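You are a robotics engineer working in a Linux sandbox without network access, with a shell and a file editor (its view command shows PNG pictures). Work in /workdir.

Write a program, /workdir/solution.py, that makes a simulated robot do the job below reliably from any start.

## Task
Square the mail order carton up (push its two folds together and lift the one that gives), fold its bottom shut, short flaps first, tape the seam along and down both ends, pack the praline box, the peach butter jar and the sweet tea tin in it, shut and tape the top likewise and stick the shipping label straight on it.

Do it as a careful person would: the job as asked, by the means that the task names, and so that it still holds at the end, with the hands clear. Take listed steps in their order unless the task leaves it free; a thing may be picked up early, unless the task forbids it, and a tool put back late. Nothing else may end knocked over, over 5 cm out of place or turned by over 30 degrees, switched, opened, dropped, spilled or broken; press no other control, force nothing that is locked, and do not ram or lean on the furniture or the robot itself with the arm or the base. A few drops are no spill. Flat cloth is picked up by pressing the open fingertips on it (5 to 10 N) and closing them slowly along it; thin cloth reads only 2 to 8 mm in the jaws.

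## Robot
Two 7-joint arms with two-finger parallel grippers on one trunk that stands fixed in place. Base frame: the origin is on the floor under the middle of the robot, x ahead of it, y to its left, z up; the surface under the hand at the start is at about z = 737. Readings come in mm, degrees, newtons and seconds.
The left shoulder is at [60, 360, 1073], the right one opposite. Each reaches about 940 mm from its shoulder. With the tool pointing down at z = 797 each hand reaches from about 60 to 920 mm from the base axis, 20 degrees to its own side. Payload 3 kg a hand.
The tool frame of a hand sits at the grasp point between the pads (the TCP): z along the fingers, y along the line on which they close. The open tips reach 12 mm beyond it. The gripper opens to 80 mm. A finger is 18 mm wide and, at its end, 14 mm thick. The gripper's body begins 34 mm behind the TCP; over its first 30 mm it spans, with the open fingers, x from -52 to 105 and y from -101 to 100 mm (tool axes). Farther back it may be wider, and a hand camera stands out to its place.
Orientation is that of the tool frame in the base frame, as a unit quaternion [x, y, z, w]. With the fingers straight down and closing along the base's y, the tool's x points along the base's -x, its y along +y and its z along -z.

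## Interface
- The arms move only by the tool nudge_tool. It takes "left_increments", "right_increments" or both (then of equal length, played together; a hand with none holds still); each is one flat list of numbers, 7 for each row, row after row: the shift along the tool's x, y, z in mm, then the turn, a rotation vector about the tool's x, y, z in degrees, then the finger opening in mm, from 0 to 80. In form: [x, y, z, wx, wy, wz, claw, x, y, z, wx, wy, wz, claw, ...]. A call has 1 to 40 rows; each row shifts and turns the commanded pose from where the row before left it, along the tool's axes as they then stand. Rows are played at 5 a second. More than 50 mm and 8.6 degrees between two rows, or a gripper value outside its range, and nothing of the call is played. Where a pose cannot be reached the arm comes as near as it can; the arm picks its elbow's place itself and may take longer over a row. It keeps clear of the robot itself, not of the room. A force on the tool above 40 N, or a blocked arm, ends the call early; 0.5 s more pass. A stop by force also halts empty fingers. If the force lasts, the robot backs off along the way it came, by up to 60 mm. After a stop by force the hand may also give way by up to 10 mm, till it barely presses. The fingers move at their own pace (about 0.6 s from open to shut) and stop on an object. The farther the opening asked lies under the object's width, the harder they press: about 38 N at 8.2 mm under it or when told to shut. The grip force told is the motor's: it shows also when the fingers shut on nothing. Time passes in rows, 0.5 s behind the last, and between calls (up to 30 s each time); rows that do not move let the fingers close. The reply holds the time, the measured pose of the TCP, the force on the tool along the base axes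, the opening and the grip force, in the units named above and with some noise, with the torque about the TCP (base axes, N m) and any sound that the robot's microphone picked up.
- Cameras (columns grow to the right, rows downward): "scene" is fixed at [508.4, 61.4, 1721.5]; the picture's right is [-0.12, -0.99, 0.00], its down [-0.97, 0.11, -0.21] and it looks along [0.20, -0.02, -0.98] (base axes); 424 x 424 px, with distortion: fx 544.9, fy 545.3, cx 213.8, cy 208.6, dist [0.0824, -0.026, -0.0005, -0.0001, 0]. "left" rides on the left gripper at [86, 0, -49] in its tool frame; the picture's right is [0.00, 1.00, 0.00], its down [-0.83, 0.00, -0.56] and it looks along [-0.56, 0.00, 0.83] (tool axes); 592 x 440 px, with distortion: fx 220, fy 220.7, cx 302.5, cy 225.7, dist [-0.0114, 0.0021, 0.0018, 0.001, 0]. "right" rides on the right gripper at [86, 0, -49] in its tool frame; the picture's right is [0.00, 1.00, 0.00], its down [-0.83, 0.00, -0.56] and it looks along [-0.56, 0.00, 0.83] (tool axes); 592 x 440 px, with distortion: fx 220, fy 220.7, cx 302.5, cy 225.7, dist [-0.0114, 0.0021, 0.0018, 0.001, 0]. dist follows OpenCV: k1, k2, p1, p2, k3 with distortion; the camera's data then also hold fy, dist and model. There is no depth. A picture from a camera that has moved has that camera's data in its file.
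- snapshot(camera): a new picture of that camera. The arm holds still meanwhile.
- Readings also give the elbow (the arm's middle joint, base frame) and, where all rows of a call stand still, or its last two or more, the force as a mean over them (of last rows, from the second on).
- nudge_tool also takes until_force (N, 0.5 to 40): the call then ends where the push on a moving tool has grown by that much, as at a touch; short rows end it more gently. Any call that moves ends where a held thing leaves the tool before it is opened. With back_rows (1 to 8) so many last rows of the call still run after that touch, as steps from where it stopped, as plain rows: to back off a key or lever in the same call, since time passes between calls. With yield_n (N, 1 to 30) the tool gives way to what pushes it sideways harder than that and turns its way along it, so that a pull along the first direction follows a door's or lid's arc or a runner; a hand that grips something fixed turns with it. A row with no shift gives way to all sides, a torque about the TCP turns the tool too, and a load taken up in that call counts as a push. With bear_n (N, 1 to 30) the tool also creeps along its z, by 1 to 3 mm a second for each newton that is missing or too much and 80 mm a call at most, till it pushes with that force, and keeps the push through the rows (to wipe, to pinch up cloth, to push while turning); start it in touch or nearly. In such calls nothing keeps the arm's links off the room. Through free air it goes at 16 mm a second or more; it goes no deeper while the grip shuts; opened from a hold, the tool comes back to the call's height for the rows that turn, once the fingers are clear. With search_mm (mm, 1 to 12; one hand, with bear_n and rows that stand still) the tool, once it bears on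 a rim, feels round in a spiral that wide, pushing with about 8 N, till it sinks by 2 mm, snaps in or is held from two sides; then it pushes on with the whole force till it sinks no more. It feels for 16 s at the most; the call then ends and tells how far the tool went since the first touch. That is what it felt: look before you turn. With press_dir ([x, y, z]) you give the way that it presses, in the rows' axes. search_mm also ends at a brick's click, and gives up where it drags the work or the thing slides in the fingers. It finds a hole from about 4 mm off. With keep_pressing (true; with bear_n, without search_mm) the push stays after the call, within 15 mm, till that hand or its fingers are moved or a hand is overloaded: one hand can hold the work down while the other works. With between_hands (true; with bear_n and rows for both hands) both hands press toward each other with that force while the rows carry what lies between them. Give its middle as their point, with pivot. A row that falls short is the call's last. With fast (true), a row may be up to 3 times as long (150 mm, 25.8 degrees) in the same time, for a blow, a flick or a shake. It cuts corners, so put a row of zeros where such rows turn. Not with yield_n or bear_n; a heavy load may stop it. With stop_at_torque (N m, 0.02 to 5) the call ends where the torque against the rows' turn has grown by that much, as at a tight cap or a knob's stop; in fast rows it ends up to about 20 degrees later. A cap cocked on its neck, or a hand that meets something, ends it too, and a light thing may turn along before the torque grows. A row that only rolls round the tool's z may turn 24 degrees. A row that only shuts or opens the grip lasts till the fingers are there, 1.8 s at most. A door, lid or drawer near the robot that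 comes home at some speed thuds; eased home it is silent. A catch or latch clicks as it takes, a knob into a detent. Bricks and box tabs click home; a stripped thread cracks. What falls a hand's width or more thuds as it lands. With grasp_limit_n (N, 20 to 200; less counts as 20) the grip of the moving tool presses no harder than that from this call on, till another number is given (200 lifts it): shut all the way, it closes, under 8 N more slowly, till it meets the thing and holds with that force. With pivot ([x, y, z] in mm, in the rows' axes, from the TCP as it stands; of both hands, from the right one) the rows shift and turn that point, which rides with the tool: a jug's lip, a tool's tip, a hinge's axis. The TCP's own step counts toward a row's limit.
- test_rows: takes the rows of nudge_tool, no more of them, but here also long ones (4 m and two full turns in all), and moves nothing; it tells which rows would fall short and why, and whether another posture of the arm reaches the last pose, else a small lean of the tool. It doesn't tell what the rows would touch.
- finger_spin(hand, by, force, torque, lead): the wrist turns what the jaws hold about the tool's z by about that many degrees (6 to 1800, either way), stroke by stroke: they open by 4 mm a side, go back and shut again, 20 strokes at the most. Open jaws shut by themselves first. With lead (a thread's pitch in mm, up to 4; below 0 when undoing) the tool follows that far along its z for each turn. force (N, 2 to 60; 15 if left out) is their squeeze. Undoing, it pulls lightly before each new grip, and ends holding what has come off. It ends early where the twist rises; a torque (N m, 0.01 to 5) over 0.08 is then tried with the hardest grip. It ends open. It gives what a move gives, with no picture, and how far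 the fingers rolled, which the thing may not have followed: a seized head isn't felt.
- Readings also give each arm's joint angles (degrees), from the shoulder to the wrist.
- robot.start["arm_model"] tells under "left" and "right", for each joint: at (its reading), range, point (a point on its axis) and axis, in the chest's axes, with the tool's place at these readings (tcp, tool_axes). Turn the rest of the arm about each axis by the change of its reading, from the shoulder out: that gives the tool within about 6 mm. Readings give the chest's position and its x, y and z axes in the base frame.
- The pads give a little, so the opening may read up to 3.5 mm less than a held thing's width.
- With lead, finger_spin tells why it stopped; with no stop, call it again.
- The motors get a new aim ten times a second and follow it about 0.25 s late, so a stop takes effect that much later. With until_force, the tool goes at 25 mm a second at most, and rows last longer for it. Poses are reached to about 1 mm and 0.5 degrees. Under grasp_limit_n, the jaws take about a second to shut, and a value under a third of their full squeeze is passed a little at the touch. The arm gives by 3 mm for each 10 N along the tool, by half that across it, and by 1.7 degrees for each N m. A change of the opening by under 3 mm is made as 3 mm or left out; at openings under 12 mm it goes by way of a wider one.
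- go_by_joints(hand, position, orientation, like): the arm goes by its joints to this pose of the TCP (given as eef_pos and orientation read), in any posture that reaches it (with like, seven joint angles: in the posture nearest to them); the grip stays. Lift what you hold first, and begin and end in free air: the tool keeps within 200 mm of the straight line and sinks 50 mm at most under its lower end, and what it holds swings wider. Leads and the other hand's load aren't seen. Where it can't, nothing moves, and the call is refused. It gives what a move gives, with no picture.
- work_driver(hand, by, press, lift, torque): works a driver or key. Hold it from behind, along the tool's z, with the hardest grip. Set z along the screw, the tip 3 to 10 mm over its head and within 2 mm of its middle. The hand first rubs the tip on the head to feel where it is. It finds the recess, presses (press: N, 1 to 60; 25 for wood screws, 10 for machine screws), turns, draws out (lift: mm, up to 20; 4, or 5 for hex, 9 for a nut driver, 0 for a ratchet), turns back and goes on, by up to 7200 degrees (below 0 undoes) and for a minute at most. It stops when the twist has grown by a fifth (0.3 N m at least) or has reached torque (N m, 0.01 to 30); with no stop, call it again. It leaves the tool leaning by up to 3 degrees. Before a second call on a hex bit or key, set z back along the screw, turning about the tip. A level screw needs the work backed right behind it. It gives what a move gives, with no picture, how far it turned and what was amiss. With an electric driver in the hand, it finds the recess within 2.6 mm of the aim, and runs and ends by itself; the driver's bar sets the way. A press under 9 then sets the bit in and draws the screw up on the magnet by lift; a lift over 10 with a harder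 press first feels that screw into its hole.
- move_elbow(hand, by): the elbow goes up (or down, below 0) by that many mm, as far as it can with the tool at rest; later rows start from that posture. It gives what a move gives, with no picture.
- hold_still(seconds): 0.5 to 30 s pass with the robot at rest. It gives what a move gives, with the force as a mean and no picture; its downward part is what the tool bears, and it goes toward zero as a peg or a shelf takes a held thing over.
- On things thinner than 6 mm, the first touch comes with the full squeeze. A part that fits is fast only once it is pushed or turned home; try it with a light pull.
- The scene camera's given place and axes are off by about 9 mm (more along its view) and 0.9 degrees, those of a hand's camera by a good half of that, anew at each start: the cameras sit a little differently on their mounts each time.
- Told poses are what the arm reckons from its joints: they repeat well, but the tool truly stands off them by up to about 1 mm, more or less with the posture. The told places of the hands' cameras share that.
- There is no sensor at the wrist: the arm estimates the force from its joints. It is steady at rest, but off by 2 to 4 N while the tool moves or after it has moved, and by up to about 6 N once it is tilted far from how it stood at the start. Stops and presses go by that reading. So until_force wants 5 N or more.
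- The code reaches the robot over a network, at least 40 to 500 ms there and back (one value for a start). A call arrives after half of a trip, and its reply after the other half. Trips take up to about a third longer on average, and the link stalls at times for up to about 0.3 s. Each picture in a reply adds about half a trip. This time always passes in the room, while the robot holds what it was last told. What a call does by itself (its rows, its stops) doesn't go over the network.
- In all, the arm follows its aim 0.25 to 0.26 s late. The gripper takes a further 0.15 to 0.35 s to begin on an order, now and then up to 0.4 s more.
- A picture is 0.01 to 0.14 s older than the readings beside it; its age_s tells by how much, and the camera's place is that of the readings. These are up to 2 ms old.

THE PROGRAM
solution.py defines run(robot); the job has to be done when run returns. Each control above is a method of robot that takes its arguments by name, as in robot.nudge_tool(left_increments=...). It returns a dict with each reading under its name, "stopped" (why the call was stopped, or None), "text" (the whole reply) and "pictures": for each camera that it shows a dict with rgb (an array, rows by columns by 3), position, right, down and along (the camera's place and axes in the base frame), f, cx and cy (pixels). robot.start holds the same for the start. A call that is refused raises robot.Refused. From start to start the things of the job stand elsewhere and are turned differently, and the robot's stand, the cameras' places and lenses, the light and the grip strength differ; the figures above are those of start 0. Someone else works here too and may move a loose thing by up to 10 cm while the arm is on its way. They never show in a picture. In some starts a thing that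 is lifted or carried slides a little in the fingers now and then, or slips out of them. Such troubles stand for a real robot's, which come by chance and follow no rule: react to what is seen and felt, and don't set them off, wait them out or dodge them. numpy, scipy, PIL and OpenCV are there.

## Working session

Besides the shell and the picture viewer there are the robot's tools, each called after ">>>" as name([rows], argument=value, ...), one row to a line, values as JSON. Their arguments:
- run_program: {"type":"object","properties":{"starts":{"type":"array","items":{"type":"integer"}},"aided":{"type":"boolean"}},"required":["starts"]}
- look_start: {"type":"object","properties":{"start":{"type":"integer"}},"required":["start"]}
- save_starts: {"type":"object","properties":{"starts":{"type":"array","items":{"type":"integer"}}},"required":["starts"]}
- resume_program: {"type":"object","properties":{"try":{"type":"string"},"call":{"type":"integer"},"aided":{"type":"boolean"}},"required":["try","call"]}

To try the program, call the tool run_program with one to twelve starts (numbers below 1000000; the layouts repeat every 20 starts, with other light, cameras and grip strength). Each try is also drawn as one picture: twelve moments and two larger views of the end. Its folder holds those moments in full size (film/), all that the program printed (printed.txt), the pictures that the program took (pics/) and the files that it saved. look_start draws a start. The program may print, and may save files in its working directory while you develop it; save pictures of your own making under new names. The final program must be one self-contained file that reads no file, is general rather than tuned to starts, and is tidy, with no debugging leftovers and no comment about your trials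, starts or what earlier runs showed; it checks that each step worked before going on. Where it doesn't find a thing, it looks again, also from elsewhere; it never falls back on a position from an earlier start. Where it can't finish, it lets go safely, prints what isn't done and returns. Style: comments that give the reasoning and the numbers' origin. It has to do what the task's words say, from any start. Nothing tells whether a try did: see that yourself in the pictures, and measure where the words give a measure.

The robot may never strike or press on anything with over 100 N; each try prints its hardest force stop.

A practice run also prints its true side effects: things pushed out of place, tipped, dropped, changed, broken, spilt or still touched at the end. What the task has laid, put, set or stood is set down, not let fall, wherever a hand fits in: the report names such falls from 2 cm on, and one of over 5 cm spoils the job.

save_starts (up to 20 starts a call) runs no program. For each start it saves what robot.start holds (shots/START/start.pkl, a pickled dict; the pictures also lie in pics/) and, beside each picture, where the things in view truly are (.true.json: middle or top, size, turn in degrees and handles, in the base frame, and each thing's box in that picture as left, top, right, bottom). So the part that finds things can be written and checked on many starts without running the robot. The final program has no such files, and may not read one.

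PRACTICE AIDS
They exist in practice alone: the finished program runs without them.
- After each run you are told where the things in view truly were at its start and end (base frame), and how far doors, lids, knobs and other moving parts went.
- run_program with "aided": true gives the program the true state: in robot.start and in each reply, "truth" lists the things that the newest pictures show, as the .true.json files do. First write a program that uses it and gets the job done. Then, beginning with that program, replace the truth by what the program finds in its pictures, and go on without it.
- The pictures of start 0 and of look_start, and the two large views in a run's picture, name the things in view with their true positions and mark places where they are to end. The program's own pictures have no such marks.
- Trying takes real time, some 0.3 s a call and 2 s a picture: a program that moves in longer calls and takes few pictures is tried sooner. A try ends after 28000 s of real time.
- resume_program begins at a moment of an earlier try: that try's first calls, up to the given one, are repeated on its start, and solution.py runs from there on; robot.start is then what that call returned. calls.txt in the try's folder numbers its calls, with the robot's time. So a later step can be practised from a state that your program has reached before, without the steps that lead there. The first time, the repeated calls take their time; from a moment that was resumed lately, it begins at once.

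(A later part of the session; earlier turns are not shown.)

```bash
cd /workdir && cat prog/30_vision.py prog/35_things.py
```

```text
# ======================================================================================
# Pictures: camera model, self-calibration, and how well a picture supports an outline
# ======================================================================================

MOVED_BY = 112                          # others may move a thing by 100 mm; a little is added


def hull_corners(xs, ys, zs):
    return np.array(list(itertools.product(xs, ys, zs)), float)


class View:
    """One picture of a hand camera, with the hand's own fingers masked out."""

    def __init__(self, picture, hand, tool, mount):
        self.rgb, self.hand, self.tool = np.ascontiguousarray(picture["rgb"], np.uint8), hand, tool
        self.told_position = np.array(picture["position"], float)
        self.told_axes = np.column_stack([picture[k] for k in ("right", "down", "along")])
        self.focal = np.array([picture["f"], picture.get("fy", picture["f"])])
        self.middle = np.array([picture["cx"], picture["cy"]])
        self.dist = picture.get("dist", np.zeros(5))
        self.set_mount(mount)
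        self.prepare()

    def set_mount(self, mount):
        """mount: the camera's true offset from its told pose, a shift and a turn in its axes."""
        self.position = self.told_position + self.told_axes @ mount[:3]
        self.axes = self.told_axes @ Rotation.from_rotvec(mount[3:], degrees=True).as_matrix()

    def pixels(self, points):
        d = (points - self.position) @ self.axes
        depth = np.maximum(d[..., 2], 1e-3)
        x, y = np.clip(d[..., 0] / depth, -2.5, 2.5), np.clip(d[..., 1] / depth, -2.5, 2.5)
        k1, k2, p1, p2, k3 = self.dist
        r = x * x + y * y
        bent = [x * k + 2 * p1 * x * y + p2 * (r + 2 * x * x),
                y * k + p1 * (r + 2 * y * y) + 2 * p2 * x * y]
        return np.stack(bent, -1) * self.focal + self.middle

    def prepare(self):
        """Make the mask of free pixels and the edge fields.

        An edge field holds the gradient's direction as a doubled angle, with a length that
        saturates at 1. An outline then scores about 1 on a true edge of either polarity,
        however faint, and about 0 on clutter. The wide field serves to search, the narrow
        one to refine."""
        self.free = np.ones(self.rgb.shape[:2], np.float32)
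        half = self.tool.opening / 2
        parts = [hull_corners((-22, 22), (-70, 70), (-34, -32))]
        for s in BOTH:
            parts.append(np.vstack([hull_corners((-11, 11), (s * (half - 2), s * (half + 17)), [14]),
                                    hull_corners((-13, 13), (s * (half - 2), s * (half + 29)), [-30])]))
        for part in parts:
            outline = np.int32(self.pixels(self.tool.p + part @ self.tool.R.T))
            cv2.fillConvexPoly(self.free, cv2.convexHull(outline), 0)
        # Card and table differ more in hue than in brightness, so colour counts double.
        lab = cv2.cvtColor(self.rgb.astype(np.float32) / 255, cv2.COLOR_RGB2Lab) * np.float32([1, 2, 2])
        lab = cv2.GaussianBlur(lab, (0, 0), 0.8)
        gx, gy = (cv2.Scharr(lab, -1, i, 1 - i, scale=1 / 32) for i in (1, 0))
        doubled = np.dstack([(gy * gy - gx * gx).sum(2), -(2 * gx * gy).sum(2)]) * self.free[..., None]
        energy = (gx * gx + gy * gy).sum(2)
        grain = 1.0 + 3 * np.percentile(energy, 25)
        self.wide = cv2.GaussianBlur(doubled / (energy + grain)[..., None], (0, 0), 1.0)
        self.narrow = doubled / (cv2.dilate(energy, np.ones((3, 3))) + grain)[..., None]

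    def sample(self, image, points):
        """The image's values where these points show; zero outside the picture."""
        return self.sample_pixels(image, self.pixels(points))

    @staticmethod
    def sample_pixels(image, uv):
        rows = np.float32(uv).reshape(-1, uv.shape[-2], 2)
        return cv2.remap(image, rows, None, cv2.INTER_LINEAR).reshape(uv.shape[:-1] + image.shape[2:])

    def support(self, points, tangents, narrow=False):
        """How much the picture shows an edge along each tangent at each point (-1 to 1)."""
        uv = self.pixels(points)
        du, dv = np.moveaxis(self.pixels(points + tangents) - uv, -1, 0)
        field = self.sample_pixels(self.narrow if narrow else self.wide, uv)
        return (field[..., 0] * (du * du - dv * dv) + field[..., 1] * 2 * du * dv) / (du * du + dv * dv + 1e-9)

    def sees(self, points, blocks=()):
        """Which points lie in the picture, hidden neither by the fingers nor by the blocks."""
        seen = self.sample(self.free, points) > 0.99
        for solid in blocks:
            seen &= ~solid.hides(points, self.position)
        return seen

    def tint(self, colour):
        """The mask of the pixels that have this colour."""
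        hue, saturation, value = cv2.split(cv2.cvtColor(self.rgb.astype(np.float32) / 255, cv2.COLOR_RGB2HSV))
        return np.float32(colour(hue, saturation, value)) * self.free


# Colours by hue (degrees), saturation and value. Table and card lie near hue 33.
def green(h, s, v):
    return (h > 110) & (h < 190) & (s > 0.15)


def red(h, s, v):
    return (abs(wrap(h)) < 14) & (s > 0.3)


def gold(h, s, v):
    return (h > 41) & (h < 70) & (s > 0.4)


def grey(h, s, v):
    return s < 0.2


def wood(h, s, v):
    return (h > 22) & (h < 48) & (s > 0.15) & (v > 0.4)


def table_grid(xs, ys, z):
    x, y = np.meshgrid(xs, ys)
    return np.stack([x, y, np.full_like(x, z)], -1)


def landmarks(view, table_z):
    """SIFT points of the picture laid flat on the table, where level things look the same
    from every side. Gives their rays (camera axes), descriptors, angles and sizes."""
    span = np.arange(-450, 450, 1.25)       # a cell is about a pixel at the survey's distance
    grid = table_grid(700 + span, 0.6 * view.position[1] + span, table_z)
    flat = cv2.cvtColor(view.sample(view.rgb, grid), cv2.COLOR_RGB2GRAY)
    mask = np.uint8(view.sample(cv2.erode(view.free, np.ones((15, 15)), borderValue=0), grid))
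    sift = cv2.SIFT_create(contrastThreshold=0.02, enable_precise_upscale=True)
    keys, descriptors = sift.detectAndCompute(flat, mask)
    if len(keys) < 2:
        return None
    points = grid[0, 0] + 1.25 * np.array([[*k.pt, 0] for k in keys])
    return (unit((points - view.position) @ view.axes), descriptors,
            np.array([k.angle for k in keys]), np.array([k.size for k in keys]))


def ray_miss(a, b, rays_a, rays_b):
    """By how many pixels paired rays of two views miss each other, and how far out they pass."""
    da, db, base = rays_a @ a.axes.T, rays_b @ b.axes.T, b.position - a.position
    normal = np.cross(da, db)
    square = (normal * normal).sum(1) + 1e-12
    far_a, far_b = ((np.cross(base, d) * normal).sum(1) / square for d in (db, da))
    return a.focal[0] * (normal @ base) / np.sqrt(square) / np.hypot(far_a, far_b), np.minimum(far_a, far_b)


def calibrate(views, table_z):
    """Find how the hand cameras really sit on their mounts (they are off by about 5 mm and
    0.5 degrees): so that the rays to the same landmark meet. Gives the mounts, or None if fewer
    than ten landmarks for each of the twelve unknowns agree with them."""
    spread = np.tile([5, 5, 5, 0.5, 0.5, 0.5], 2)
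    marked = [(view, marks) for view in views if (marks := landmarks(view, table_z))]
    pairs = []
    for (a, marks_a), (b, marks_b) in itertools.combinations(marked, 2):
        (rays_a, keys_a, angles_a, sizes), (rays_b, keys_b, angles_b, _) = marks_a, marks_b
        matches = [(m.queryIdx, m.trainIdx) for m, second in cv2.BFMatcher().knnMatch(keys_a, keys_b, k=2)
                   if m.distance < 0.8 * second.distance]
        i, j = np.array(matches, int).reshape(-1, 2).T
        miss, distance = ray_miss(a, b, rays_a[i], rays_b[j])
        # A true match misses by no more than the mounts' error, is not on the hand itself, and
        # lies the same way round on the table in both views.
        good = (abs(miss) < 12) & (distance > 120) & (abs(wrap(angles_a[i] - angles_b[j])) < 25)
        pairs.append((a, b, rays_a[i[good]], rays_b[j[good]], 1 / np.hypot(1, sizes[i[good]] / 6)))

    def misses(x):
        for view in views:
            view.set_mount(x[:6] if view.hand == LEFT else x[6:])
        return np.concatenate([0.2 * x / spread] + [ray_miss(*pair)[0] * weight for *pair, weight in pairs])

    x = np.zeros(12)
    for pixels in (3, 1, 0.3):
        x = least_squares(misses, x, loss="cauchy", f_scale=pixels, x_scale=spread).x
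    agreeing = np.sum(abs(misses(x)) < 0.6)
    for view in views:
        view.prepare()
    return {LEFT: x[:6], RIGHT: x[6:]} if agreeing > 120 else None


class Figure(namedtuple("Figure", "points tangents blocks")):
    """Points along the edges of a thing, the edges' directions, and the blocks that hide them."""

    def posed(self, origin, R):
        return Figure(origin + self.points @ R.T, self.tangents @ R.T, [b.posed(origin, R) for b in self.blocks])


def figure(lines, blocks=(), spacing=4):
    """The figure whose edges are these polylines."""
    points, tangents = [], []
    for line in lines:
        for a, b in itertools.pairwise(np.array(line, float)):
            n = max(1, round(np.linalg.norm(b - a) / spacing))
            points += [a + (i + 0.5) / n * (b - a) for i in range(n)]
            tangents += [unit(b - a)] * n
    return Figure(np.array(points), np.array(tangents), list(blocks))


def joined(parts):
    points, tangents, blocks = zip(*parts)
    return Figure(np.vstack(points), np.vstack(tangents), sum(blocks, []))


def rectangle(x0, x1, y0, y1, z):
    return [(x0, y0, z), (x1, y0, z), (x1, y1, z), (x0, y1, z), (x0, y0, z)]


def circle(x, y, z, radius):
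    return [(x + radius * cos(a), y + radius * sin(a), z) for a in steps(0, 360, 250 / radius)]


def refine(views, model, start, stride):
    """Adjust the parameters of model(parameters) -> Figure until its edges lie on those of
    the pictures; stride is each one's first step. Gives them, and the edges' mean support."""
    x = np.array(start, float)
    for narrow, scale in ((False, 1.0), (True, 0.4)):
        points, _, blocks = model(x)
        seen = [view.sees(points, blocks) for view in views]
        count = sum(map(np.sum, seen)) + 5

        def cost(parameters):
            p, t, _ = model(parameters)
            return -sum(view.support(p, t, narrow) @ s for view, s in zip(views, seen)) / count

        simplex = np.vstack([x, x + scale * np.diag(stride)])
        fit = minimize(cost, x, method="Nelder-Mead", options=dict(initial_simplex=simplex, xatol=0.05, fatol=1))
        x = fit.x
    return x, -fit.fun


class Shape:
    """The look of a rigid thing that rests on the table, in its own frame.

    outline: polylines of its top, about at one height; yaws: the turns at which it is sought;
    tints: (colour, points) for points that show in that colour from most sides; whole: the
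    figure with all its edges."""

    def __init__(self, outline, yaws, tints=(), whole=None):
        self.top, self.whole = figure(outline, spacing=2.5), whole or figure(outline)
        self.yaws, self.tints = yaws, tints

    def search(self, views, table_z, near):
        """Correlate the outline, at every turn, with the pictures' edges laid onto the plane of
        the top (only edges at that height agree between views), and likewise the colours."""
        cell = 2.5
        if near is None:                # all that the arms reach
            xs, ys, allowed = np.arange(440, 1080, cell), np.arange(-780, 700, cell), True
        else:
            span = MOVED_BY + np.linalg.norm(self.top.points[:, :2], axis=1).max()
            xs, ys = (middle + np.arange(-span, span, cell) for middle in near.origin[:2])
            allowed = np.hypot(xs - near.origin[0], ys[:, None] - near.origin[1]) < MOVED_BY

        def mean_over_views(z, read):
            grid = table_grid(xs, ys, table_z + z)
            total, weights = 0, 0.1 * len(views)
            for view in views:
                # Beyond 400 mm a pixel gets coarser than a cell, and the view counts less.
                nearness = np.minimum(1, 400 / np.linalg.norm(grid - view.position, axis=2))
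                weight = view.sample(view.free, grid) * nearness ** 4
                total, weights = total + read(view, grid) * weight, weights + weight
            return np.float32(total / weights)

        def tinted(colour, z):
            return mean_over_views(z, lambda view, grid: view.sample(view.tint(colour), grid))

        def correlate(image, points, weights):
            reach = int(abs(points[:, :2]).max() / cell) + 1
            kernel = np.zeros((2 * reach + 1, 2 * reach + 1), np.float32)
            column, row = np.int32(np.round(points[:, :2] / cell) + reach).T
            np.add.at(kernel, (row, column), weights / len(points))
            return cv2.filter2D(image, -1, kernel, borderType=cv2.BORDER_CONSTANT)

        ways = np.array([heading(a) for a in (0, 45, 90, 135)])[:, None, None]
        along = mean_over_views(np.median(self.top.points[:, 2]), lambda view, grid: view.support(grid, ways))
        tints = [(tinted(colour, spots[0, 2]), spots) for colour, spots in self.tints]
        found = []
        for yaw in self.yaws:
            R = turn(UP, yaw)
            points, (tx, ty, _) = self.top.points @ R.T, R @ self.top.tangents.T
            score = (correlate(along[0] - along[2], points, tx * tx - ty * ty)
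                     + correlate(along[1] - along[3], points, 2 * tx * ty)) / 2
            for image, spots in tints:
                score += 0.5 * correlate(image, spots @ R.T, 1 / len(tints))
            row, column = np.unravel_index((score * allowed).argmax(), score.shape)
            found.append((score[row, column], xs[column], ys[row], yaw))
        return max(found)[1:]

    def find(self, views, table_z, near=None, free_height=False):
        """Where the thing is, on the whole table or near its last place, and how well it matches."""
        def place(x):
            return Place([x[0], x[1], x[3] if free_height else table_z], x[2])

        starts = [self.search(views, table_z, near)] + ([(*near.origin[:2], near.yaw)] if near else [])
        x, support = max((refine(views, lambda x: self.whole.posed(place(x).origin, place(x).R),
                                 [*start, table_z][:3 + free_height], [2, 2, 1.5, 3][:3 + free_height])
                          for start in starts), key=lambda fit: fit[1])
        return place(x), support


# ======================================================================================
# The things of the job (sizes as measured in calibrated pictures)
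# ======================================================================================

def patch(x0, x1, y0, y1, z):
    return table_grid(steps(x0, x1, 5), steps(y0, y1, 5), z).reshape(-1, 3)


def standing(length, width, height):
    return block((-length / 2, length / 2), (-width / 2, width / 2), (0, height))


class Thing:
    """Something on the table: how it looks, the room it takes, what the fingers read when they
    hold it, and where it was last seen."""

    def __init__(self, name, shape, bodies, width, least_support):
        self.name, self.shape, self.bodies = name, shape, bodies
        self.width, self.least_support = width, least_support
        self.size = 2 * bodies[0].half
        self.place = None

    def solids(self, place=None):
        place = place or self.place
        return [body.posed(place.origin, place.R) for body in self.bodies]

    def gap(self, solids, place=None):
        """How far it is from the nearest of the solids, where it is or at another place."""
        return clearance(self.solids(place)[0].skin(), solids)


def praline_box():
    body = standing(95, 50, 40)
    shape = Shape([rectangle(-47.5, 47.5, -25, 25, 40)], np.arange(0, 180, 4.5),
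                  [(green, patch(-40, 40, -18, 18, 35))], figure(body.edges(), [body]))
    return Thing("praline box", shape, [body], width=47, least_support=0.35)


def tea_tin():
    can, lid = standing(47.2, 47.2, 58), block((-24.7, 24.7), (-24.7, 24.7), (58, 65))
    shape = Shape([rectangle(-24.7, 24.7, -24.7, 24.7, 65)], np.arange(0, 90, 4.5),
                  [(red, patch(-20, 20, -20, 20, 15)), (gold, patch(-20, 20, -20, 20, 65))],
                  figure(can.edges() + lid.edges(), [can, lid]))
    return Thing("sweet tea tin", shape, [standing(51, 51, 67)], width=47, least_support=0.3)


def butter_jar():
    shape = Shape([circle(0, 0, 65, 21.5)], [0], [(gold, patch(-14, 14, -14, 14, 65))])
    return Thing("peach butter jar", shape, [standing(50, 50, 66)], width=47, least_support=0.4)


def tape_gun():
    """It lies on its side: x runs from the handle over the roll to the roller."""
    shape = Shape([circle(37.3, 9.1, 53.6, 53.8), circle(37.3, 9.1, 53.6, 37.5), circle(142.3, -50.8, 54.8, 11.8),
                   rectangle(-150, -24, -27, -7, 45)], np.arange(-90, 91, 2),
                  [(red, patch(-145, -30, -24, -10, 40)), (red, patch(15, 60, -14, 32, 53))])
    bodies = [block((-17, 91), (-45, 63), (0, 58)), block((-153, -17), (-28, -6), (0, 47)),
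              block((91, 155), (-63, -20), (0, 58))]       # roll, handle, nose
    return Thing("tape gun", shape, bodies, width=22, least_support=0.4)


ROLLER = np.array([142.3, -50.8, 29.0])     # the roller's axle in the middle of the tape, in the gun's frame


def roller_offset(view, middle, across):
    """How far the gun's roller (24 mm thick, 52 mm wide) shows aside of and above this point,
    and the support of that fit. Its outline is its two rims and its lower side."""
    ray = unit(middle - view.position)
    below = unit(np.cross(across, ray))
    arc = [12 * (below * cos(a) - ray * sin(a)) for a in steps(5, 110, 7)]
    points, tangents, _ = figure([[p + 26 * across for p in arc[::-1]] + [p - 26 * across for p in arc]], spacing=3)
    offsets = np.array(list(itertools.product(steps(-12, 30, 0.5), steps(-24, 12, 0.5))))
    support = view.support(middle + (offsets @ [across, UP])[:, None] + points, tangents, narrow=True).mean(1)
    return offsets[support.argmax()], support.max()


LABEL_FACE = patch(-45, 45, -28, 28, 0)     # points well inside the 104 x 68 mm label


def label_on_feeder():
    """x runs along the label, from its free end into the feeder."""
    shape = Shape([rectangle(-52, 52, -34, 34, 75), [(-20, -59, 74), (87, -59, 74), (87, 59, 74), (-20, 59, 74)]],
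                  np.arange(-75, 76, 3), [(grey, LABEL_FACE + 75 * UP)])
    feeder, free_end = block((-29, 90), (-60, 60), (0, 75)), block((-53, -29), (-34, 34), (66, 76))
    return Thing("shipping label", shape, [feeder, free_end], width=0, least_support=0.4)


HANGING_LABEL = figure([[(-34, 0, 15), (-34, 0, 104), (34, 0, 104), (34, 0, 15)]])      # in the tool frame
STUCK_LABEL = Shape([rectangle(-52, 52, -34, 34, 0)], np.arange(-90, 90, 3), [(grey, LABEL_FACE)])

# The flat carton: x runs along its folds, away from the robot. The slots between its flaps are
# its clearest marks and count twice.
FLAT_CARTON = Shape([[(-120, 170, 8), (120, 170, 8), (120, 30, 13), (120, -170, 11),
                      (-120, -170, 11), (-120, 30, 13), (-120, 170, 8)]]
                    + 2 * [[(s * 52, y, 12), (s * 120, y, 12)] for s in BOTH for y in (28, 32)], np.arange(-45, 46))

# The table's front edge: wood behind it, none before it.
TABLE_EDGE = Shape([[(0, -300, 0), (0, 300, 0)]], np.arange(-16, 16.1, 0.8),
                   [(wood, patch(8, 18, -300, 300, 0)), (lambda *hsv: ~wood(*hsv), patch(-25, -15, -300, 300, 0))])


# ======================================================================================
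# The opened carton. Standing, its x runs along the seam, away from the robot.
# ======================================================================================

HALF_LENGTH, HALF_WIDTH = 102, 71.7     # from its middle to the middle of the board
SKIN = 1.75                             # half the board's thickness
FLOOR = 4 * SKIN                        # two layers of flaps
END = HALF_LENGTH + SKIN                # the outer face of an end wall
FLAP = 70                               # from a flap's hinge to its free edge
TUBE_LENGTH = 241                       # over the straight flaps at both ends
FLAT = 2                                # the angle between the walls of the folded carton
BOTTOM_UP, UPRIGHT = 172, 103           # height of the long flaps' hinges in the two stances
NEAR, FAR = "near", "far"               # the short flaps; the long ones are LEFT and RIGHT
FLAPS = (NEAR, FAR, LEFT, RIGHT)        # their angles: 0 upright, 90 shut, below 0 spread
FOLDED = 28                             # a flap that was pressed shut springs back to 40 or 50
SHUT = (90, 90, 90, 90)
SPREAD = (-55, 0, -66, -66)             # how they rest while the carton is packed


@functools.cache
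def board(half_width, height, hinged):
    """A panel that stands on its y axis and faces x; a flap shows no edge at its hinge."""
    rim = [(-half_width, 0), (-half_width, height), (half_width, height), (half_width, 0)]
    lines = [[(x, y, z) for y, z in rim + ([] if hinged else rim[:1])] for x in (-SKIN, SKIN)]
    return figure(lines, [block((-SKIN, SKIN), (-half_width, half_width), (0, height))], 7)


def carton_parts(hinge, corner, angles=None):
    """The figures of the four walls and, with angles, of the four upper flaps, about the
    carton's middle. corner is the angle between its walls: 90 when it is square."""
    across = HALF_WIDTH * heading(corner)
    sides = [(s * HALF_LENGTH * heading(0), corner - 90 * s, HALF_WIDTH, hinge - 2 * SKIN) for s in (-1, 1)]
    sides += [(s * across, 90 * s, HALF_LENGTH, hinge) for s in BOTH]
    walls, flaps = [], []
    for i, (middle, facing, half_width, height) in enumerate(sides):
        R = Place(middle, facing).R
        walls.append(board(half_width + SKIN, hinge if angles is None else height, False).posed(middle, R))
        if angles is not None:
            c, s = cos(angles[i]), sin(angles[i])
            folded = R @ [[c, 0, -s], [0, 1, 0], [s, 0, c]]
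            flaps.append(board(half_width - 3, FLAP, True).posed(middle + height * UP, folded))
    return walls + flaps


class Flap:
    """Where the fingers have to be to work a flap."""

    def __init__(self, hinge, out):
        self.hinge, self.out = hinge, out

    def along(self, angle):
        return UP * cos(angle) - self.out * sin(angle)

    def face(self, angle):
        return self.out * cos(angle) + UP * sin(angle)

    def point(self, angle, radius, off=0):
        return self.hinge + radius * self.along(angle) + off * self.face(angle)

    def by_edge(self, angle):
        """The point for fingertips that steer the flap by pressing on its free edge. That pins
        the light carton to the table; 5 mm of overlap make about 10 N."""
        return self.point(angle, FLAP - np.interp(angle, [20, 60], [5, 0]), SKIN)

    def from_outside(self, angle, R):
        """The pose of shut fingers that lie against the outer face, 17 mm in from the edge."""
        along, face, fingers = self.along(angle), self.face(angle), (finger_points(0) - TIP * UP) @ R.T
        depth = (fingers @ face)[fingers @ along <= 17].min()
        return tip_at(self.point(angle, FLAP - 17, SKIN - depth), R)

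    def from_inside(self, angle, down, behind):
        """The point for a finger's leading edge against the inner face, 14 mm past the flap's
        edge. down: the finger's direction; behind: from its leading to its trailing edge."""
        edge, inward = self.point(angle, FLAP, -SKIN), -self.face(angle)
        point = edge + 14 * (down if inward @ down > 0 else -self.along(angle))
        return point + inward * max(0, -inward @ (point + behind - edge))


class Carton(Place):
    """The standing carton as last seen."""

    def __init__(self, place, hinge, angles=(0, 0, 0, 0), corner=90):
        super().__init__(place.origin, place.yaw)
        self.hinge, self.corner, self.angles = hinge, corner, dict(zip(FLAPS, angles))
        self.top = hinge + SKIN

    def figure(self):
        return joined(carton_parts(self.hinge, self.corner, list(self.angles.values()))).posed(self.origin, self.R)

    def contains(self, place):
        return all(abs(self.local(place.origin)[:2]) < [HALF_LENGTH, HALF_WIDTH])

    def flap(self, which, aside=0):
        """A flap, to be worked so far aside of its middle (along the carton's x or y)."""
        if which in BOTH:
            return Flap(self(aside, which * HALF_WIDTH, self.hinge), which * self.ey)
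        s = 1 if which == FAR else -1
        return Flap(self(s * HALF_LENGTH, aside, self.hinge - 2 * SKIN), s * self.ex)

    def tape_support(self, views):
        """For each stretch of the 48 mm tape, how well the best view shows its two edges. It may
        lie up to 12 mm off the seam."""
        body = block((2 - END, END - 2), (-HALF_WIDTH, HALF_WIDTH), (-self.top, -2))
        offsets = np.array([(x, y, 0) for x in steps(-4, 4, 2) for y in steps(-12, 12, 1)]) @ self.R.T
        supports = {}
        for part, line in (("far end", [(END, -8), (END, -38)]), ("seam's far half", [(95, 0), (0, 0)]),
                           ("seam's near half", [(0, 0), (-95, 0)]), ("near end", [(-END, -8), (-END, -38)])):
            edges = figure([[(x, y, z) for x, z in line] for y in (-24, 24)], [body], 3)
            points, tangents, blocks = edges.posed(self(0, 0, self.top), self.R)
            shown = [view.support(offsets[:, None] + points, tangents) * view.sees(points, blocks) for view in views]
            supports[part] = np.mean(shown, axis=2).max()
        return supports

    def fitted(self, views, reach, leeway):
        """The carton as the views show it, sought up to reach mm and, for its flaps, leeway
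        degrees from this one, and the support of that fit. Given the carton's place each flap's
        angle can be sought by itself, so a plain grid search is affordable."""
        spun = min(reach / 3, 18)
        shifts, yaws = steps(-reach, reach, max(4, reach / 20)), steps(-spun, spun, 2)
        offsets = np.array([(x, y, 0) for x in shifts for y in shifts])
        angles = [self.angles[which] for which in FLAPS]
        square = self.hinge == UPRIGHT or min(angles[2:]) > FOLDED      # the folded bottom keeps it so
        corner = 90 if square else self.corner
        parts = carton_parts(self.hinge, corner, angles)

        def votes(part, others):
            """The support for a part at every yaw and offset; an edge that does not show counts against it."""
            points, _, blocks = joined([part, *others]).posed(self.origin, self.R)
            total = np.zeros((len(yaws), len(offsets)))
            for view in views:
                seen = np.flatnonzero(view.sees(points[:len(part.points)], blocks))[::2]
                for i, yaw in enumerate(yaws if len(seen) else ()):
                    R = turn(UP, self.yaw + yaw)
                    total[i] += (view.support(self.origin + offsets[:, None] + part.points[seen] @ R.T,
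                                              part.tangents[seen] @ R.T) - 0.1).sum(1)
            return total

        swings = steps(-leeway, leeway, 4)
        swung = [carton_parts(self.hinge, corner, np.add(angles, swing)) for swing in swings]
        flaps = np.array([[votes(other[i], parts[:i] + parts[i + 1:]) for other in swung] for i in range(4, 8)])
        total = votes(joined(parts[:4]), parts[4:]) + flaps.max(1).sum(0)
        i, j = np.unravel_index(total.argmax(), total.shape)
        start = [*(self.origin + offsets[j])[:2], self.yaw + yaws[i], *(angles + swings[flaps[:, :, i, j].argmax(1)]), corner]
        free = 7 if square else 8

        def carton(x):
            return Carton(Place([x[0], x[1], self.origin[2]], x[2]), self.hinge, x[3:7], *x[7:])

        x, support = refine(views, lambda x: carton(x).figure(), start[:free], [2, 2, 1, 3, 3, 3, 3, 2][:free])
        return carton(x), support


class Tube(Place):
    """The carton lying on a long wall (about the origin), its open ends along x. angle is how
    far its short walls have risen: they lean to the right below 90."""

    def __init__(self, place, angle):
        super().__init__(place.origin, place.yaw)
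        self.angle = angle

    def figure(self):
        middle = self(-TUBE_LENGTH / 2, -HALF_WIDTH * cos(self.angle), SKIN + HALF_WIDTH * sin(self.angle))
        walls = joined(carton_parts(TUBE_LENGTH, 180 - self.angle))
        return walls.posed(middle, np.column_stack([self.ey, UP, self.ex]))

    def fitted(self, views):
        """The tube as the views show it, sought up to 24 mm and 24 degrees of opening from this
        one, and the support of that fit."""
        offsets = np.array([(x, y, 0) for x in steps(-24, 24, 4) for y in steps(-24, 24, 4)])
        found = []
        for yaw, angle in itertools.product(steps(-8, 8, 2), steps(max(6, self.angle - 24), self.angle + 24, 2)):
            points, tangents, blocks = Tube(self.shifted(0, 0, yaw), angle).figure()
            votes = np.zeros(len(offsets))
            for view in views:
                seen = np.flatnonzero(view.sees(points, blocks))[::2]
                if len(seen):
                    votes += (view.support(offsets[:, None] + points[seen], tangents[seen]) - 0.1).sum(1)
            found.append((votes.max(), *(self.origin + offsets[votes.argmax()])[:2], self.yaw + yaw, angle))

        def tube(x):
            return Tube(Place([x[0], x[1], self.origin[2]], x[2]), x[3])

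        x, support = refine(views, lambda x: tube(x).figure(), max(found)[1:], [2, 2, 1, 1.5])
        return tube(x), support
```

```bash
cd /workdir && sed -n 1,520p prog/40_job.py
```

```text
# ======================================================================================
# The job
# ======================================================================================

TABLE_HEIGHT = 737                      # as told; the survey measures it
TABLE_CELLS = np.arange(0, 1500, 4.0), np.arange(-1500, 1500, 4.0)      # x and y of the table's map
GENTLE, FIRM, HARDEST = 20, 30, 200     # grip limits: the least there is, enough for a flap, and none

# The gun is held at the front end of its handle, near its centre of mass, or it would droop.
# Pitched by 15 degrees, the palm clears the roll.
GUN_GRIP = Pose(np.array([-33.0, -17.0, 23.0]), axes(slanting(heading(0), 15), heading(180)), 44)


def gun_at(place, x, z, dip):
    """The right hand's pose with the roller's axle at (x, z) over the place's x axis. The gun
    stands upright; its nose points away from the robot, dipped by that angle."""
    nose = place.ex * cos(dip) - UP * sin(dip)
    R = np.column_stack([nose, np.cross(-place.ey, nose), -place.ey])
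    return Pose(place(x, 0, z) - R @ (ROLLER - GUN_GRIP.p), R @ GUN_GRIP.R)


class Job:
    """What is known of the table, and the steps. A step that cannot confirm its result raises Trouble."""

    def __init__(self, robot):
        self.arms = Arms(robot)
        self.move = self.arms.move
        self.praline, self.jar, self.tin = self.goods = praline_box(), butter_jar(), tea_tin()
        self.gun, self.label = tape_gun(), label_on_feeder()
        self.on_table = [self.label, self.gun, *self.goods]
        self.table_z = TABLE_HEIGHT
        self.bare = None                # over TABLE_CELLS: where the survey saw bare table
        self.edge = None                # the table's front edge
        self.spot = None                # where the carton is worked on
        self.flat = self.tube = self.box = None     # the carton: flat, opened, standing
        self.gun_home = None            # where the gun belongs
        self.taken_from = {}            # for each hand, the pose at which it took what it carries

    # ---------------------------------------------------------------------------------
    # Looking
    # ---------------------------------------------------------------------------------

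    def survey(self):
        """Look at each half of the table from five sides, calibrate the cameras and find
        everything. If something does not show, look again from further left, then further right."""
        sides = (180, 25, 430), (205, 52, 340), (140, 35, 300), (45, 38, 290), (90, 15, 320)
        for shift in (0, 100, -100):
            halves = {LEFT: [665, shift + 180, TABLE_HEIGHT + 20], RIGHT: [665, shift - 300, TABLE_HEIGHT + 20]}
            views = []
            for side in sides:
                views += self.arms.look({hand: viewpoint(hand, halves[hand], *side) for hand in BOTH})
            mounts = calibrate(views, TABLE_HEIGHT)
            if mounts is None:
                continue
            self.arms.mounts = mounts
            # The feeder and the gun have the longest sharp outlines, so they tell the table's height.
            self.table_z = np.mean([thing.shape.find(views, TABLE_HEIGHT + 3, free_height=True)[0].origin[2]
                                    for thing in (self.label, self.gun)])
            self.flat, flat_support = FLAT_CARTON.find(views, self.table_z)
            self.edge, edge_support = TABLE_EDGE.find(views, self.table_z)
            found = [self.locate(thing, views) for thing in self.on_table]
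            if all(found) and flat_support > 0.25 and edge_support > 0.4:
                self.map_table(views)
                return
        raise Trouble("not everything could be found on the table")

    def map_table(self, views):
        """Goods may be set where two views show wood, and in the gaps (up to 23 cells, a good's
        length) that the goods themselves leave in it."""
        cells = table_grid(*TABLE_CELLS, self.table_z)
        bare = np.uint8(sum(view.sample(view.tint(wood), cells) for view in views) > 1.5)
        by_goods = np.any([np.linalg.norm(cells - good.place.origin, axis=2) < 100 for good in self.goods], axis=0)
        self.bare = bare | (cv2.morphologyEx(bare, cv2.MORPH_CLOSE, np.ones((23, 23))) & by_goods)

    def locate(self, thing, views, near=None):
        """Update a thing's place from these views; tells whether they show it."""
        place, support = thing.shape.find(views, self.table_z, near)
        if support <= thing.least_support:
            return False
        if thing.place and thing in self.goods:
            # Of its like sides the same one stays ahead, so that a planned grasp holds good.
            period = {self.praline: 180, self.tin: 90, self.jar: 1e-3}[thing]
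            place = Place(place.origin, thing.place.yaw + wrap(place.yaw - thing.place.yaw, period))
        thing.place = place
        return True

    def hand_beside(self, thing):
        return LEFT if thing.place.origin[1] > self.spot.origin[1] else RIGHT

    def see_again(self, thing, hand):
        """Look for a thing from where the hand is, and failing that from elsewhere."""
        if not self.locate(thing, self.arms.look({hand: []}), thing.place):
            self.seek(thing)

    def seek(self, thing):
        """Find a thing that is no longer where it was, from three sides and from further and further away."""
        hand = self.hand_beside(thing)
        target = np.minimum(thing.place.origin, [700, np.inf, np.inf])      # keeps the viewpoints within reach
        for distance in (400, 500):
            views = []
            for azimuth in (170, 130, 90):
                views += self.arms.look({hand: viewpoint(hand, target, azimuth, 30, distance)})
            if self.locate(thing, views):
                return
        raise Trouble(f"the {thing.name} cannot be found")

    def watching(self, hand, azimuth=105):
        """The pose from which a hand sees the whole carton; it is clear of every flap."""
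        place, height = (self.box, self.box.hinge - 30) if self.box else (self.spot, 100)
        return viewpoint(hand, place(0, 0, height), azimuth, 42, 360)

    def parked(self, hand):
        """Where a hand leaves the room over the carton to the other one."""
        return self.watching(hand).moved(hand * 90 * self.spot.ey - 50 * self.spot.ex)

    def see_box(self, expected=None, holder=None, leeway=28):
        """Measure the carton's place and its flaps' angles, which should lie within the leeway
        of those expected. A hand that holds the carton looks from where it is. If the fit is
        poor, more views are added and the search widens: first in angle, then in place."""
        guess = self.box if expected is None else Carton(self.box, self.box.hinge, expected, self.box.corner)
        views = [self.arms.picture(holder)] if holder else []
        for azimuth, reach, swing, enough in ((105, 20, leeway, 0.28), (130, 48, 90, 0.28), (80, 120, leeway, 0.23)):
            views += self.arms.look({hand: self.watching(hand, azimuth) for hand in BOTH if hand != holder})
            box, support = guess.fitted(views, reach, swing)
            if support > enough:
                self.box = box
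                return box
        raise Trouble("the carton cannot be made out")

    def see_tube(self, hands=BOTH):
        """Measure the lying carton's place and how far it is open, which shows at its near end."""
        views = []
        for azimuth in (135, 100):
            end = self.tube(-40, -20, 50)
            views += self.arms.look({hand: viewpoint(hand, end, azimuth, 48, 380) for hand in hands})
            tube, support = self.tube.fitted(views)
            if support > 0.2:
                self.tube = tube
                return tube
        raise Trouble("the carton cannot be made out")

    # ---------------------------------------------------------------------------------
    # After a mishap
    # ---------------------------------------------------------------------------------

    def back_off(self):
        """Put back what is carried, let go of the rest and draw both hands out of the way."""
        for hand in (RIGHT, LEFT):      # the gun leaves while the left hand still pins the carton
            self.arms.resync()
            if hand in self.arms.held and hand in self.taken_from:
                origin = self.taken_from[hand]
                self.travel(hand, origin, 16)
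                self.put_down(hand, origin)
            self.taken_from.pop(hand, None)
            self.arms.release(hand, min(80, self.arms.pose(hand).opening + 14))
            if self.arms.aim[hand].p[2] < self.table_z + 280:
                with contextlib.suppress(Unreachable):
                    self.move({hand: self.arms.aim[hand].backed(38)}, 10)       # out from between the flaps
                self.move({hand: self.over(self.arms.aim[hand])}, 16)
        if self.spot:
            for hand in BOTH:
                self.travel(hand, self.parked(hand), 25)

    def recover(self):
        """Free the hands and see anew where the things are."""
        self.back_off()
        if self.box:
            self.see_box(leeway=90)
        elif self.tube:
            self.see_tube()
        elif self.spot:
            self.survey()
        if self.gun_home:
            self.seek(self.gun)
        if self.spot:
            self.check_room()

    # ---------------------------------------------------------------------------------
    # Picking things up
    # ---------------------------------------------------------------------------------

    def obstacles(self, but, for_packing=False):
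        """The blocks that the hands must miss: now, or once the carton stands ready for packing."""
        solids = [solid for thing in self.on_table if thing is not but for solid in thing.solids()]
        carton = Carton(self.box or self.spot, UPRIGHT, SPREAD) if for_packing else self.box or self.tube
        if carton:
            points = carton.local(carton.figure().points)
            solids.append(block(*zip(points.min(0), points.max(0))).posed(carton.origin, carton.R))
        return solids

    def grasps(self, good, for_packing):
        """Grasps in a good's own frame, by (offset from its middle, depth under its top, pitch).

        For packing it is held by its very top, since the palm is wider than the carton and
        stays above the rim. The low praline box only gets down to the floor when it is held
        off-centre and hangs at a slant. For setting aside, any grasp that finds room will do."""
        if good is self.praline:
            styles = [(-29, -1, 23)]
            if not for_packing:
                styles += itertools.product((0, -20, 20, -35, 35), (8, -5), (0, 20, -20))
        else:
            styles = [(0, 4, 0)] if for_packing else list(itertools.product([0], (8, 0), range(-42, 43, 14)))
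        for yaw in range(0, 360, {self.praline: 180, self.tin: 90, self.jar: 30}[good]):
            x = heading(yaw)
            for offset, depth, pitch in styles:
                yield Pose(offset * x + (good.size[2] - depth) * UP, axes(slanting(x, pitch), x), good.width + 15)

    def good_grasps(self, good, place, for_packing, margin=1.5):
        """The feasible (hand, grasp) pairs for a good at this place; the margin covers the error
        of that place. Roomy (up to 12 mm), upright, deep and central grasps come first."""
        solids, rated = self.obstacles(good, for_packing), []
        for hand, grasp in itertools.product(BOTH, self.grasps(good, for_packing)):
            across_carton = hand * self.spot.local(place.origin)[1] < -160
            if not across_carton and (room := ease(hand, place.pose(grasp), solids)) > margin:
                merit = min(room, 12) - 4 * grasp.R[2, 2] - 0.3 * grasp.p[2] - 0.05 * np.linalg.norm(grasp.p[:2])
                rated.append((merit, hand, grasp))
        return [(hand, grasp) for _, hand, grasp in sorted(rated, key=lambda r: -r[0])]

    def over(self, pose):
        """The pose at travelling height, at least 60 mm above the carton as it now lies or stands."""
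        return pose.raised(max(0, self.table_z + (300 if self.box else 220) - pose.p[2]))

    def travel(self, hand, pose, step=36):
        """Bring a hand over a pose. If its wrist would lock on the way, it goes by the joints,
        and 100 mm higher, because such a move may sink by 50 mm and swings the load."""
        way = rolling_over(hand, self.over(self.arms.aim[hand]), self.over(pose))
        if not self.arms.reaches(hand, way):
            with contextlib.suppress(Unreachable):
                self.move({hand: way[0].raised(100)}, step)
            self.arms.go_by_joints(hand, way[-1].raised(100), ELBOW_UP)
            way = way[-1]
        self.move({hand: way}, step, 6 if hand in self.arms.held else 8)

    def can_fetch(self, hand, pose, onward):
        way = rolling_over(hand, self.over(self.arms.aim[hand]), self.over(pose))
        return self.arms.reaches(hand, [*way, pose, *onward])

    def take(self, thing, choose, force):
        """Grip a thing; choose() gives the hand and the grasp for it where it now is. Someone may
        move it while the hand is on its way, so it is looked at twice on the way down. A shift
        of over 8 mm, the open fingers' play, calls for a new choice."""
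        for _ in range(6):
            hand, grasp = choose()
            pose = thing.place.pose(grasp)
            self.travel(hand, pose)
            for height in (120, 35):
                self.move({hand: pose.raised(height)}, 20)
                found = self.locate(thing, self.arms.look({hand: []}), thing.place)
                planned, pose = pose, thing.place.pose(grasp)
                if not found or np.linalg.norm(pose.p - planned.p) > 8:
                    break
            else:
                blocked = self.move({hand: [pose.raised(30), pose]}, 5, until_force=TOUCH)
                if not blocked and self.arms.grip(hand, force, thing.width - 6, thing.width + 6):
                    self.taken_from[hand] = pose.opened(0)
                    return hand, grasp
                self.arms.release(hand, grasp.opening)
            self.move({hand: self.over(planned)}, 25)
            self.see_again(thing, hand)
        raise Trouble(f"the {thing.name} cannot be gripped")

    def put_down(self, hand, pose, leeway=np.inf):
        """Lower what the hand holds until it stands, and let go. That should be at this pose,
        but it may have slid down in the fingers, so the last 30 mm go by feel."""
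        if self.arms.aim[hand].p[2] > pose.p[2] + 30:
            self.move({hand: pose.raised(30).opened(0)}, 15)
        self.move({hand: pose.raised(-1).opened(0)}, 4, until_force=TOUCH)
        if self.arms.pose(hand).p[2] > pose.p[2] + leeway:
            raise Trouble("something is in the way")
        self.arms.release(hand, self.arms.held[hand] + 14)      # as wide as there is room in the carton
< truncated lines 273-277 >
...             # one layer of the 3.5 mm board
            raise Trouble(f"the flap is not in the {NAME[hand]} hand's fingers")

    # ---------------------------------------------------------------------------------
    # Making room
    # ---------------------------------------------------------------------------------

    def make_room(self):
        """Choose where the carton is worked on, and set aside the goods that are in the way.

        The carton stands flush with the table's edge, where the arms best reach its far end,
        and between the robot's middle and its own first place. The feeder and the gun have to
        stay where they are, so the spot gives way to them."""
        fixed = np.vstack([solid.skin() for thing in (self.label, self.gun) for solid in thing.solids()])
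        # What the turning carton, the palms beside it and their cameras sweep through.
        room = [block((-200, far), ys, (-500, 500))
                for far, ys in ((200, (-110, 110)), (115, (-290, 208)), (-10, (-370, 232)))]

        def drawback(spot):
            y = spot.origin[1]
            margins = (clearance(spot.local(fixed), room),
                       # The gun reaches the far wall even if the carton creeps by 22 mm.
                       reach_left(RIGHT, gun_at(spot, 130, 200, 86)) - 22,
                       # A seam over 6 degrees to the right of the line from the robot locks the left wrist.
                       2 * (spot.yaw + 6 - 0.07 * y))
            detour = abs(y - 0.4 * self.flat.origin[1]) + 3 * abs(spot.yaw - self.edge.yaw)
            return detour - 5 * np.minimum(margins, 0).sum()

        spots = (self.edge.shifted(HALF_LENGTH + 3, y, yaw) for y in steps(-600, 600, 5) for yaw in range(0, -15, -2))
        self.spot = min(spots, key=drawback)
        self.clear_spot()

    def check_room(self):
        """See whether any goods have been moved, and if so into the hands' way."""
        goods = [good for good in self.goods if good in self.on_table]
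        if not goods:
            return
        views = self.arms.look({hand: viewpoint(hand, self.spot(0, hand * 290, 30), 150, 22, 380) for hand in BOTH})
        for good in goods:
            if not self.locate(good, views, good.place):
                self.seek(good)
            if self.box and self.box.hinge == UPRIGHT and self.box.contains(good.place):
                self.on_table.remove(good)
        self.clear_spot(margin=-4)      # so that mere scatter of the measurement moves nothing

    def clear_spot(self, margin=0):
        """Set aside each good that the coming steps would hit, or that could not be packed from
        where it is. What is swept: (frame, x range, y range, least height above the table)."""
        swept = [(self.spot, (-140, 200), (-130, 135), 0),      # the carton while it is turned
                 (self.spot, (-145, 100), (-292, 212), 48),     # the palms beside it
                 (self.spot, (-66, -18), (-372, 234), 48),      # the cameras
                 (self.gun.place, (-85, 10), (-128, 94), 0)]    # the palm over the gun
        if not self.box:
            swept.append((self.spot, (-140, 115), (-280, 135), 0))      # the carton while it is squared
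        if not self.tube:
            for fraction in np.linspace(0, 1, 4):
                place = self.flat.toward(self.spot.shifted(-17, -70), fraction)
                swept += [(place, (-122, 122), (-172, 172), 0),         # the flat carton on its way to the spot
                          (place, (-55, 5), (-200, 200), 0),            # the fingers at its folds
                          (place, (-130, 80), (-200, 200), 48)]         # and the palms over them
        zones = [block(xs, ys, (lowest or -100, 500)).posed(place.origin, place.R) for place, xs, ys, lowest in swept]
        for good in (self.tin, self.jar, self.praline):         # tall ones first: they keep the palm off low ones
            if good in self.on_table and not (good.gap(zones) > margin
                                              and self.good_grasps(good, good.place, True, 5 + margin / 2)):
                self.set_aside(good, zones)

    def on_bare_table(self, good, place):
        """Whether a good would stand on bare table there, with 12 mm to spare all round."""
        length, width, _ = good.size / 2 + 12
        foot = place.origin + patch(-length, length, -width, width, 0) @ place.R.T
        bare = self.bare[TABLE_CELLS[1].searchsorted(foot[:, 1]), TABLE_CELLS[0].searchsorted(foot[:, 0])]
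        return bare.mean() > 0.97 and self.edge.local(foot)[:, 0].min() > 0

    def free_places(self, good, zones):
        """Places on bare table from which a good can be packed later, the nearest first. An open
        finger needs 22 mm beside it, and the carton may end up 12 mm off the spot."""
        others = self.obstacles(good)
        places = [Place(self.spot(x, y, 0), good.place.yaw + spun)
                  for x in steps(-65, 160, 15) for y in steps(-600, 600, 15) for spun in (0, 30, -30, 60, -60)]
        for place in sorted(places, key=lambda p: p.distance(good.place) + abs(p.yaw - good.place.yaw)):
            if (clearance(place.origin[None], zones + others) > 25 and self.on_bare_table(good, place)
                    and good.gap(zones, place) > 5 and good.gap(others, place) > 22
                    and self.good_grasps(good, place, True, 12)):
                yield place

    def pushes(self, good):
        """Ways (first pose, shift) to push a good square on one of its sides to where it can be
        gripped, the shortest first. With the fingertips 26 mm above the table the goods slide
        rather than tip. The fingers come down 6 mm from it, and may lean to miss its neighbours."""
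        hand, solids, place = self.hand_beside(good), self.obstacles(good), good.place
        for distance, side in itertools.product(range(30, 160, 20), range(4)):
            way = heading(place.yaw + 90 * side)
            goal = Place(place.origin + distance * way, place.yaw)
            if not (self.on_bare_table(good, goal) and self.good_grasps(good, goal, False, 5)
                    and all(good.gap(solids, place.toward(goal, f)) > 0 for f in (0.5, 1))):
                continue
            for spun, lean, tilt in itertools.product((0, 180, 90, 270), (0, 15, 30), (0, 15, -15)):
                R = turn(way, tilt) @ turn(np.cross(UP, way), lean) @ axes(-UP, turn(UP, spun) @ way)
                inside = tip_at(place(0, 0, 26), R, 0 if spun % 180 else 20)
                fingers = hand_points(inside)[len(HAND_BODY):] - place.origin
                front = (fingers[fingers[:, 2] < good.size[2]] @ way).max()
                start = inside.moved(-(good.size[side % 2] / 2 + front + 6) * way)
                body = start.p + HAND_BODY @ R.T
                if (clearance(body, good.solids()) > 3 and body[:, 2].min() > self.table_z + 10
                        and all(ease(hand, start.moved(f * distance * way), solids) > 2 for f in (0, 0.5, 1))):
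                    yield start, (distance + 6) * way

    def push_free(self, good):
        """Push a good that is hemmed in out from between its neighbours, if that can be done."""
        hand = self.hand_beside(good)
        for start, shift in self.pushes(good):
            if self.can_fetch(hand, start, [start.moved(shift)]):
                self.travel(hand, start)
                self.move({hand: start.raised(50)}, 20)
                self.move({hand: [start, start.moved(shift)]}, 5, until_force=TOUCH + 2)    # 2 N slide it
                self.move({hand: self.over(self.arms.aim[hand])}, 15)
                self.arms.release(hand, 80)
                good.place = Place(good.place.origin + shift, good.place.yaw)
                self.see_again(good, hand)
                return

    def set_aside(self, good, zones):
        """Carry a good to the nearest place outside the zones, and see that it stands there."""
        goal, solids = None, self.obstacles(good)
        if not self.good_grasps(good, good.place, False):
            self.push_free(good)

        def choose():
            nonlocal goal
            # The blocks are about 2 mm larger than the hand and the things; at a pinch that is used up.
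            grasps = self.good_grasps(good, good.place, False) or self.good_grasps(good, good.place, False, -2)
            for goal in self.free_places(good, zones) if grasps else ():
                for hand, grasp in grasps:
                    start, end = good.place.pose(grasp), goal.pose(grasp)
                    if ease(hand, end, solids) > 2 and self.can_fetch(hand, start, [end]):
                        return hand, grasp
            raise Trouble(f"the {good.name} cannot be got out of the way")

        hand, grasp = self.take(good, choose, GENTLE)
        start, end = good.place.pose(grasp).opened(0), goal.pose(grasp).opened(0)
        # It is carried just above the table, unless it has to pass over things (75 mm tall at most).
        way = [good.place.toward(goal, f) for f in steps(0.1, 1, 0.1)]
        swept = np.vstack([np.vstack([good.solids(at)[0].skin(), hand_points(at.pose(grasp))]) for at in way])
        lift = 20 if clearance(swept + 15 * UP, solids) > 4 else 95
        self.move({hand: [start.raised(lift), end.raised(lift), end.raised(12)]}, 20, 5)
        self.put_down(hand, end)
        good.place = goal
        self.move({hand: end.raised(120).opened(grasp.opening)})
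        self.see_again(good, hand)
        self.travel(hand, self.parked(hand))

    # ---------------------------------------------------------------------------------
    # Squaring the carton up
    # ---------------------------------------------------------------------------------

    @staticmethod
    def at_folds(poses, lean=5):
        """Paths for both hands that hold the tube by its folds, from (place, angle, squeeze).

        The left fold is at the end of the 200 mm wall that lies on the table; the right one
        swings on the 140 mm wall about its other end. The fingers are 24 mm apart, which keeps
        the carton from turning, and the right ones turn with the rising wall."""
        left, right = [], []
        for place, angle, squeeze in poses:
            left.append(tip_at(place(-25, 100 - squeeze, 3.5), leaning(place, LEFT, lean), 24, -1))
            right.append(tip_at(place(-25, squeeze - 100 - 140 * cos(angle), 3 + 140 * sin(angle)),
                                leaning(place, RIGHT, np.interp(angle, [20, 52], [lean, -10])), 24, -1))
        return {LEFT: left, RIGHT: right}

    def open_carton(self):
        """Draw the flat carton to the table's edge, so that its lower flap sticks out 32 mm and can
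        be pinched later. Then push the two folds together and lift the right one.

        Fingers that lean over the carton (-20) keep it flat, and the hands clear of its
        neighbours; fingers that lean away from it open it."""
        flat, goal = self.flat, self.spot.shifted(-17, 0)
        place = flat.shifted(0, 70)     # the middle of the long wall underneath
        apart = {hand: path[0] for hand, path in self.at_folds([(place, FLAT, -10)], -20).items()}
        above = {hand: pose.raised(140) for hand, pose in apart.items()}
        if flat.distance(FLAT_CARTON.find(self.arms.look(above), self.table_z, flat)[0]) > 8:
            self.survey()               # two views can take the table's edge for the carton's
            if flat.distance(self.flat) > 8:
                raise Trouble("the flat carton has been moved")
            self.move(above)
        self.move({hand: pose.raised(12) for hand, pose in apart.items()}, 16)
        self.arms.settle(BOTH)
        self.move(apart, 5)
        if max(self.arms.lag(hand)[2] for hand in BOTH) > 5:
            raise Trouble("the fingers do not get down beside the flat carton")
        self.move(self.at_folds([(place, FLAT, 5)], -20), 4)
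        self.move(self.at_folds([(place.toward(goal, f), FLAT, 5) for f in steps(0, 1, 0.1)], -20), 8)
        self.move(self.at_folds([(goal, FLAT, -4)], -20), 4)
        self.move(self.at_folds([(goal, FLAT, -4)]), spin=5)
        self.lift_fold(goal)
        # The creases spring back to about 24 degrees; the hand eases the fold down before it lets go.
        self.move(self.at_folds([(goal, a, (a - 28) / 6) for a in steps(52, 28, 3.4)]))
        self.move(self.at_folds([(goal, 28, -12)]), 3)
        self.move({hand: self.arms.aim[hand].moved(hand * 10 * goal.ey + 160 * UP) for hand in BOTH})
        self.tube = Tube(goal, 24)
        if self.see_tube().angle < 14:  # too low for a fingertip under the fold
            self.tube = None
            raise Trouble("the carton did not open")

    def lift_fold(self, place):
        """Lead the right fold up its arc; the squeeze falls from 22 N to 7 N as the tube opens.
        At 31 degrees the hands lag by 16 mm together, or by 28 mm if the carton has come up
        flat. Then it is laid back and squeezed harder."""
        def arc(angles):
            return self.at_folds([(place, a, np.interp(a, [15, 27, 39, 50], [squeeze, 9, 6, 4])) for a in angles])

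        for squeeze in (12, 15, 18):
            self.move(arc([FLAT]), 3)
            self.move(arc(np.r_[steps(FLAT, 16, 1.2), steps(18, 31, 2.6)]))
            if (self.arms.lag(LEFT) - self.arms.lag(RIGHT)) @ place.ey < 22:
                self.move(arc(steps(31, 52, 2.6)))
                return
            self.move(arc(steps(31, FLAT, 3)))
        raise Trouble("the carton stays flat")

    def square_carton(self):
        """Hold the lower flap where it sticks out and push the right wall up. Creases spring back
        by about 45 degrees, so the wall is taken that far past upright and held there; if it
        then falls short, a little further."""
        self.check_room()
        tube = self.see_tube()
        pinch = Pose(tube(-106, 0, 2), axes(tube.ex, -tube.ey), 26)     # the tips stay 6 mm short of the table

        def at_wall(angle, away=0):
            if angle < 90:      # the fold slides along the fingers, 14 mm above their tips
                y, z = -103 - away - 140 * cos(angle), 140 * sin(angle) - 14 - away
            else:               # the tips press on the wall, 15 mm from the fold
                y, z = -100 - 125 * cos(angle) - 3.5 * sin(angle), 3.5 + 125 * sin(angle) - 3.5 * cos(angle)
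            return tip_at(tube(0, y, z), leaning(tube, RIGHT, 0), 24, -1)

        start = at_wall(tube.angle, 11)
        halfway = Pose(tube(-190, 100, 150), axes(tube.ex - UP + 0.2 * tube.ey, UP), 26)
        self.arms.set_posture(LEFT, ELBOW_OUT)
        self.move({LEFT: [halfway, pinch.backed(38)], RIGHT: [start.raised(200), start.raised(60)]})
        self.move({LEFT: pinch, RIGHT: start}, 10)
        self.pinch_flap(LEFT)
        angle, furthest = tube.angle - 4, 134
        for _ in range(5):
            self.move({RIGHT: [at_wall(a) for a in steps(angle, furthest, 3.5)]})
            self.arms.wait(8)
```

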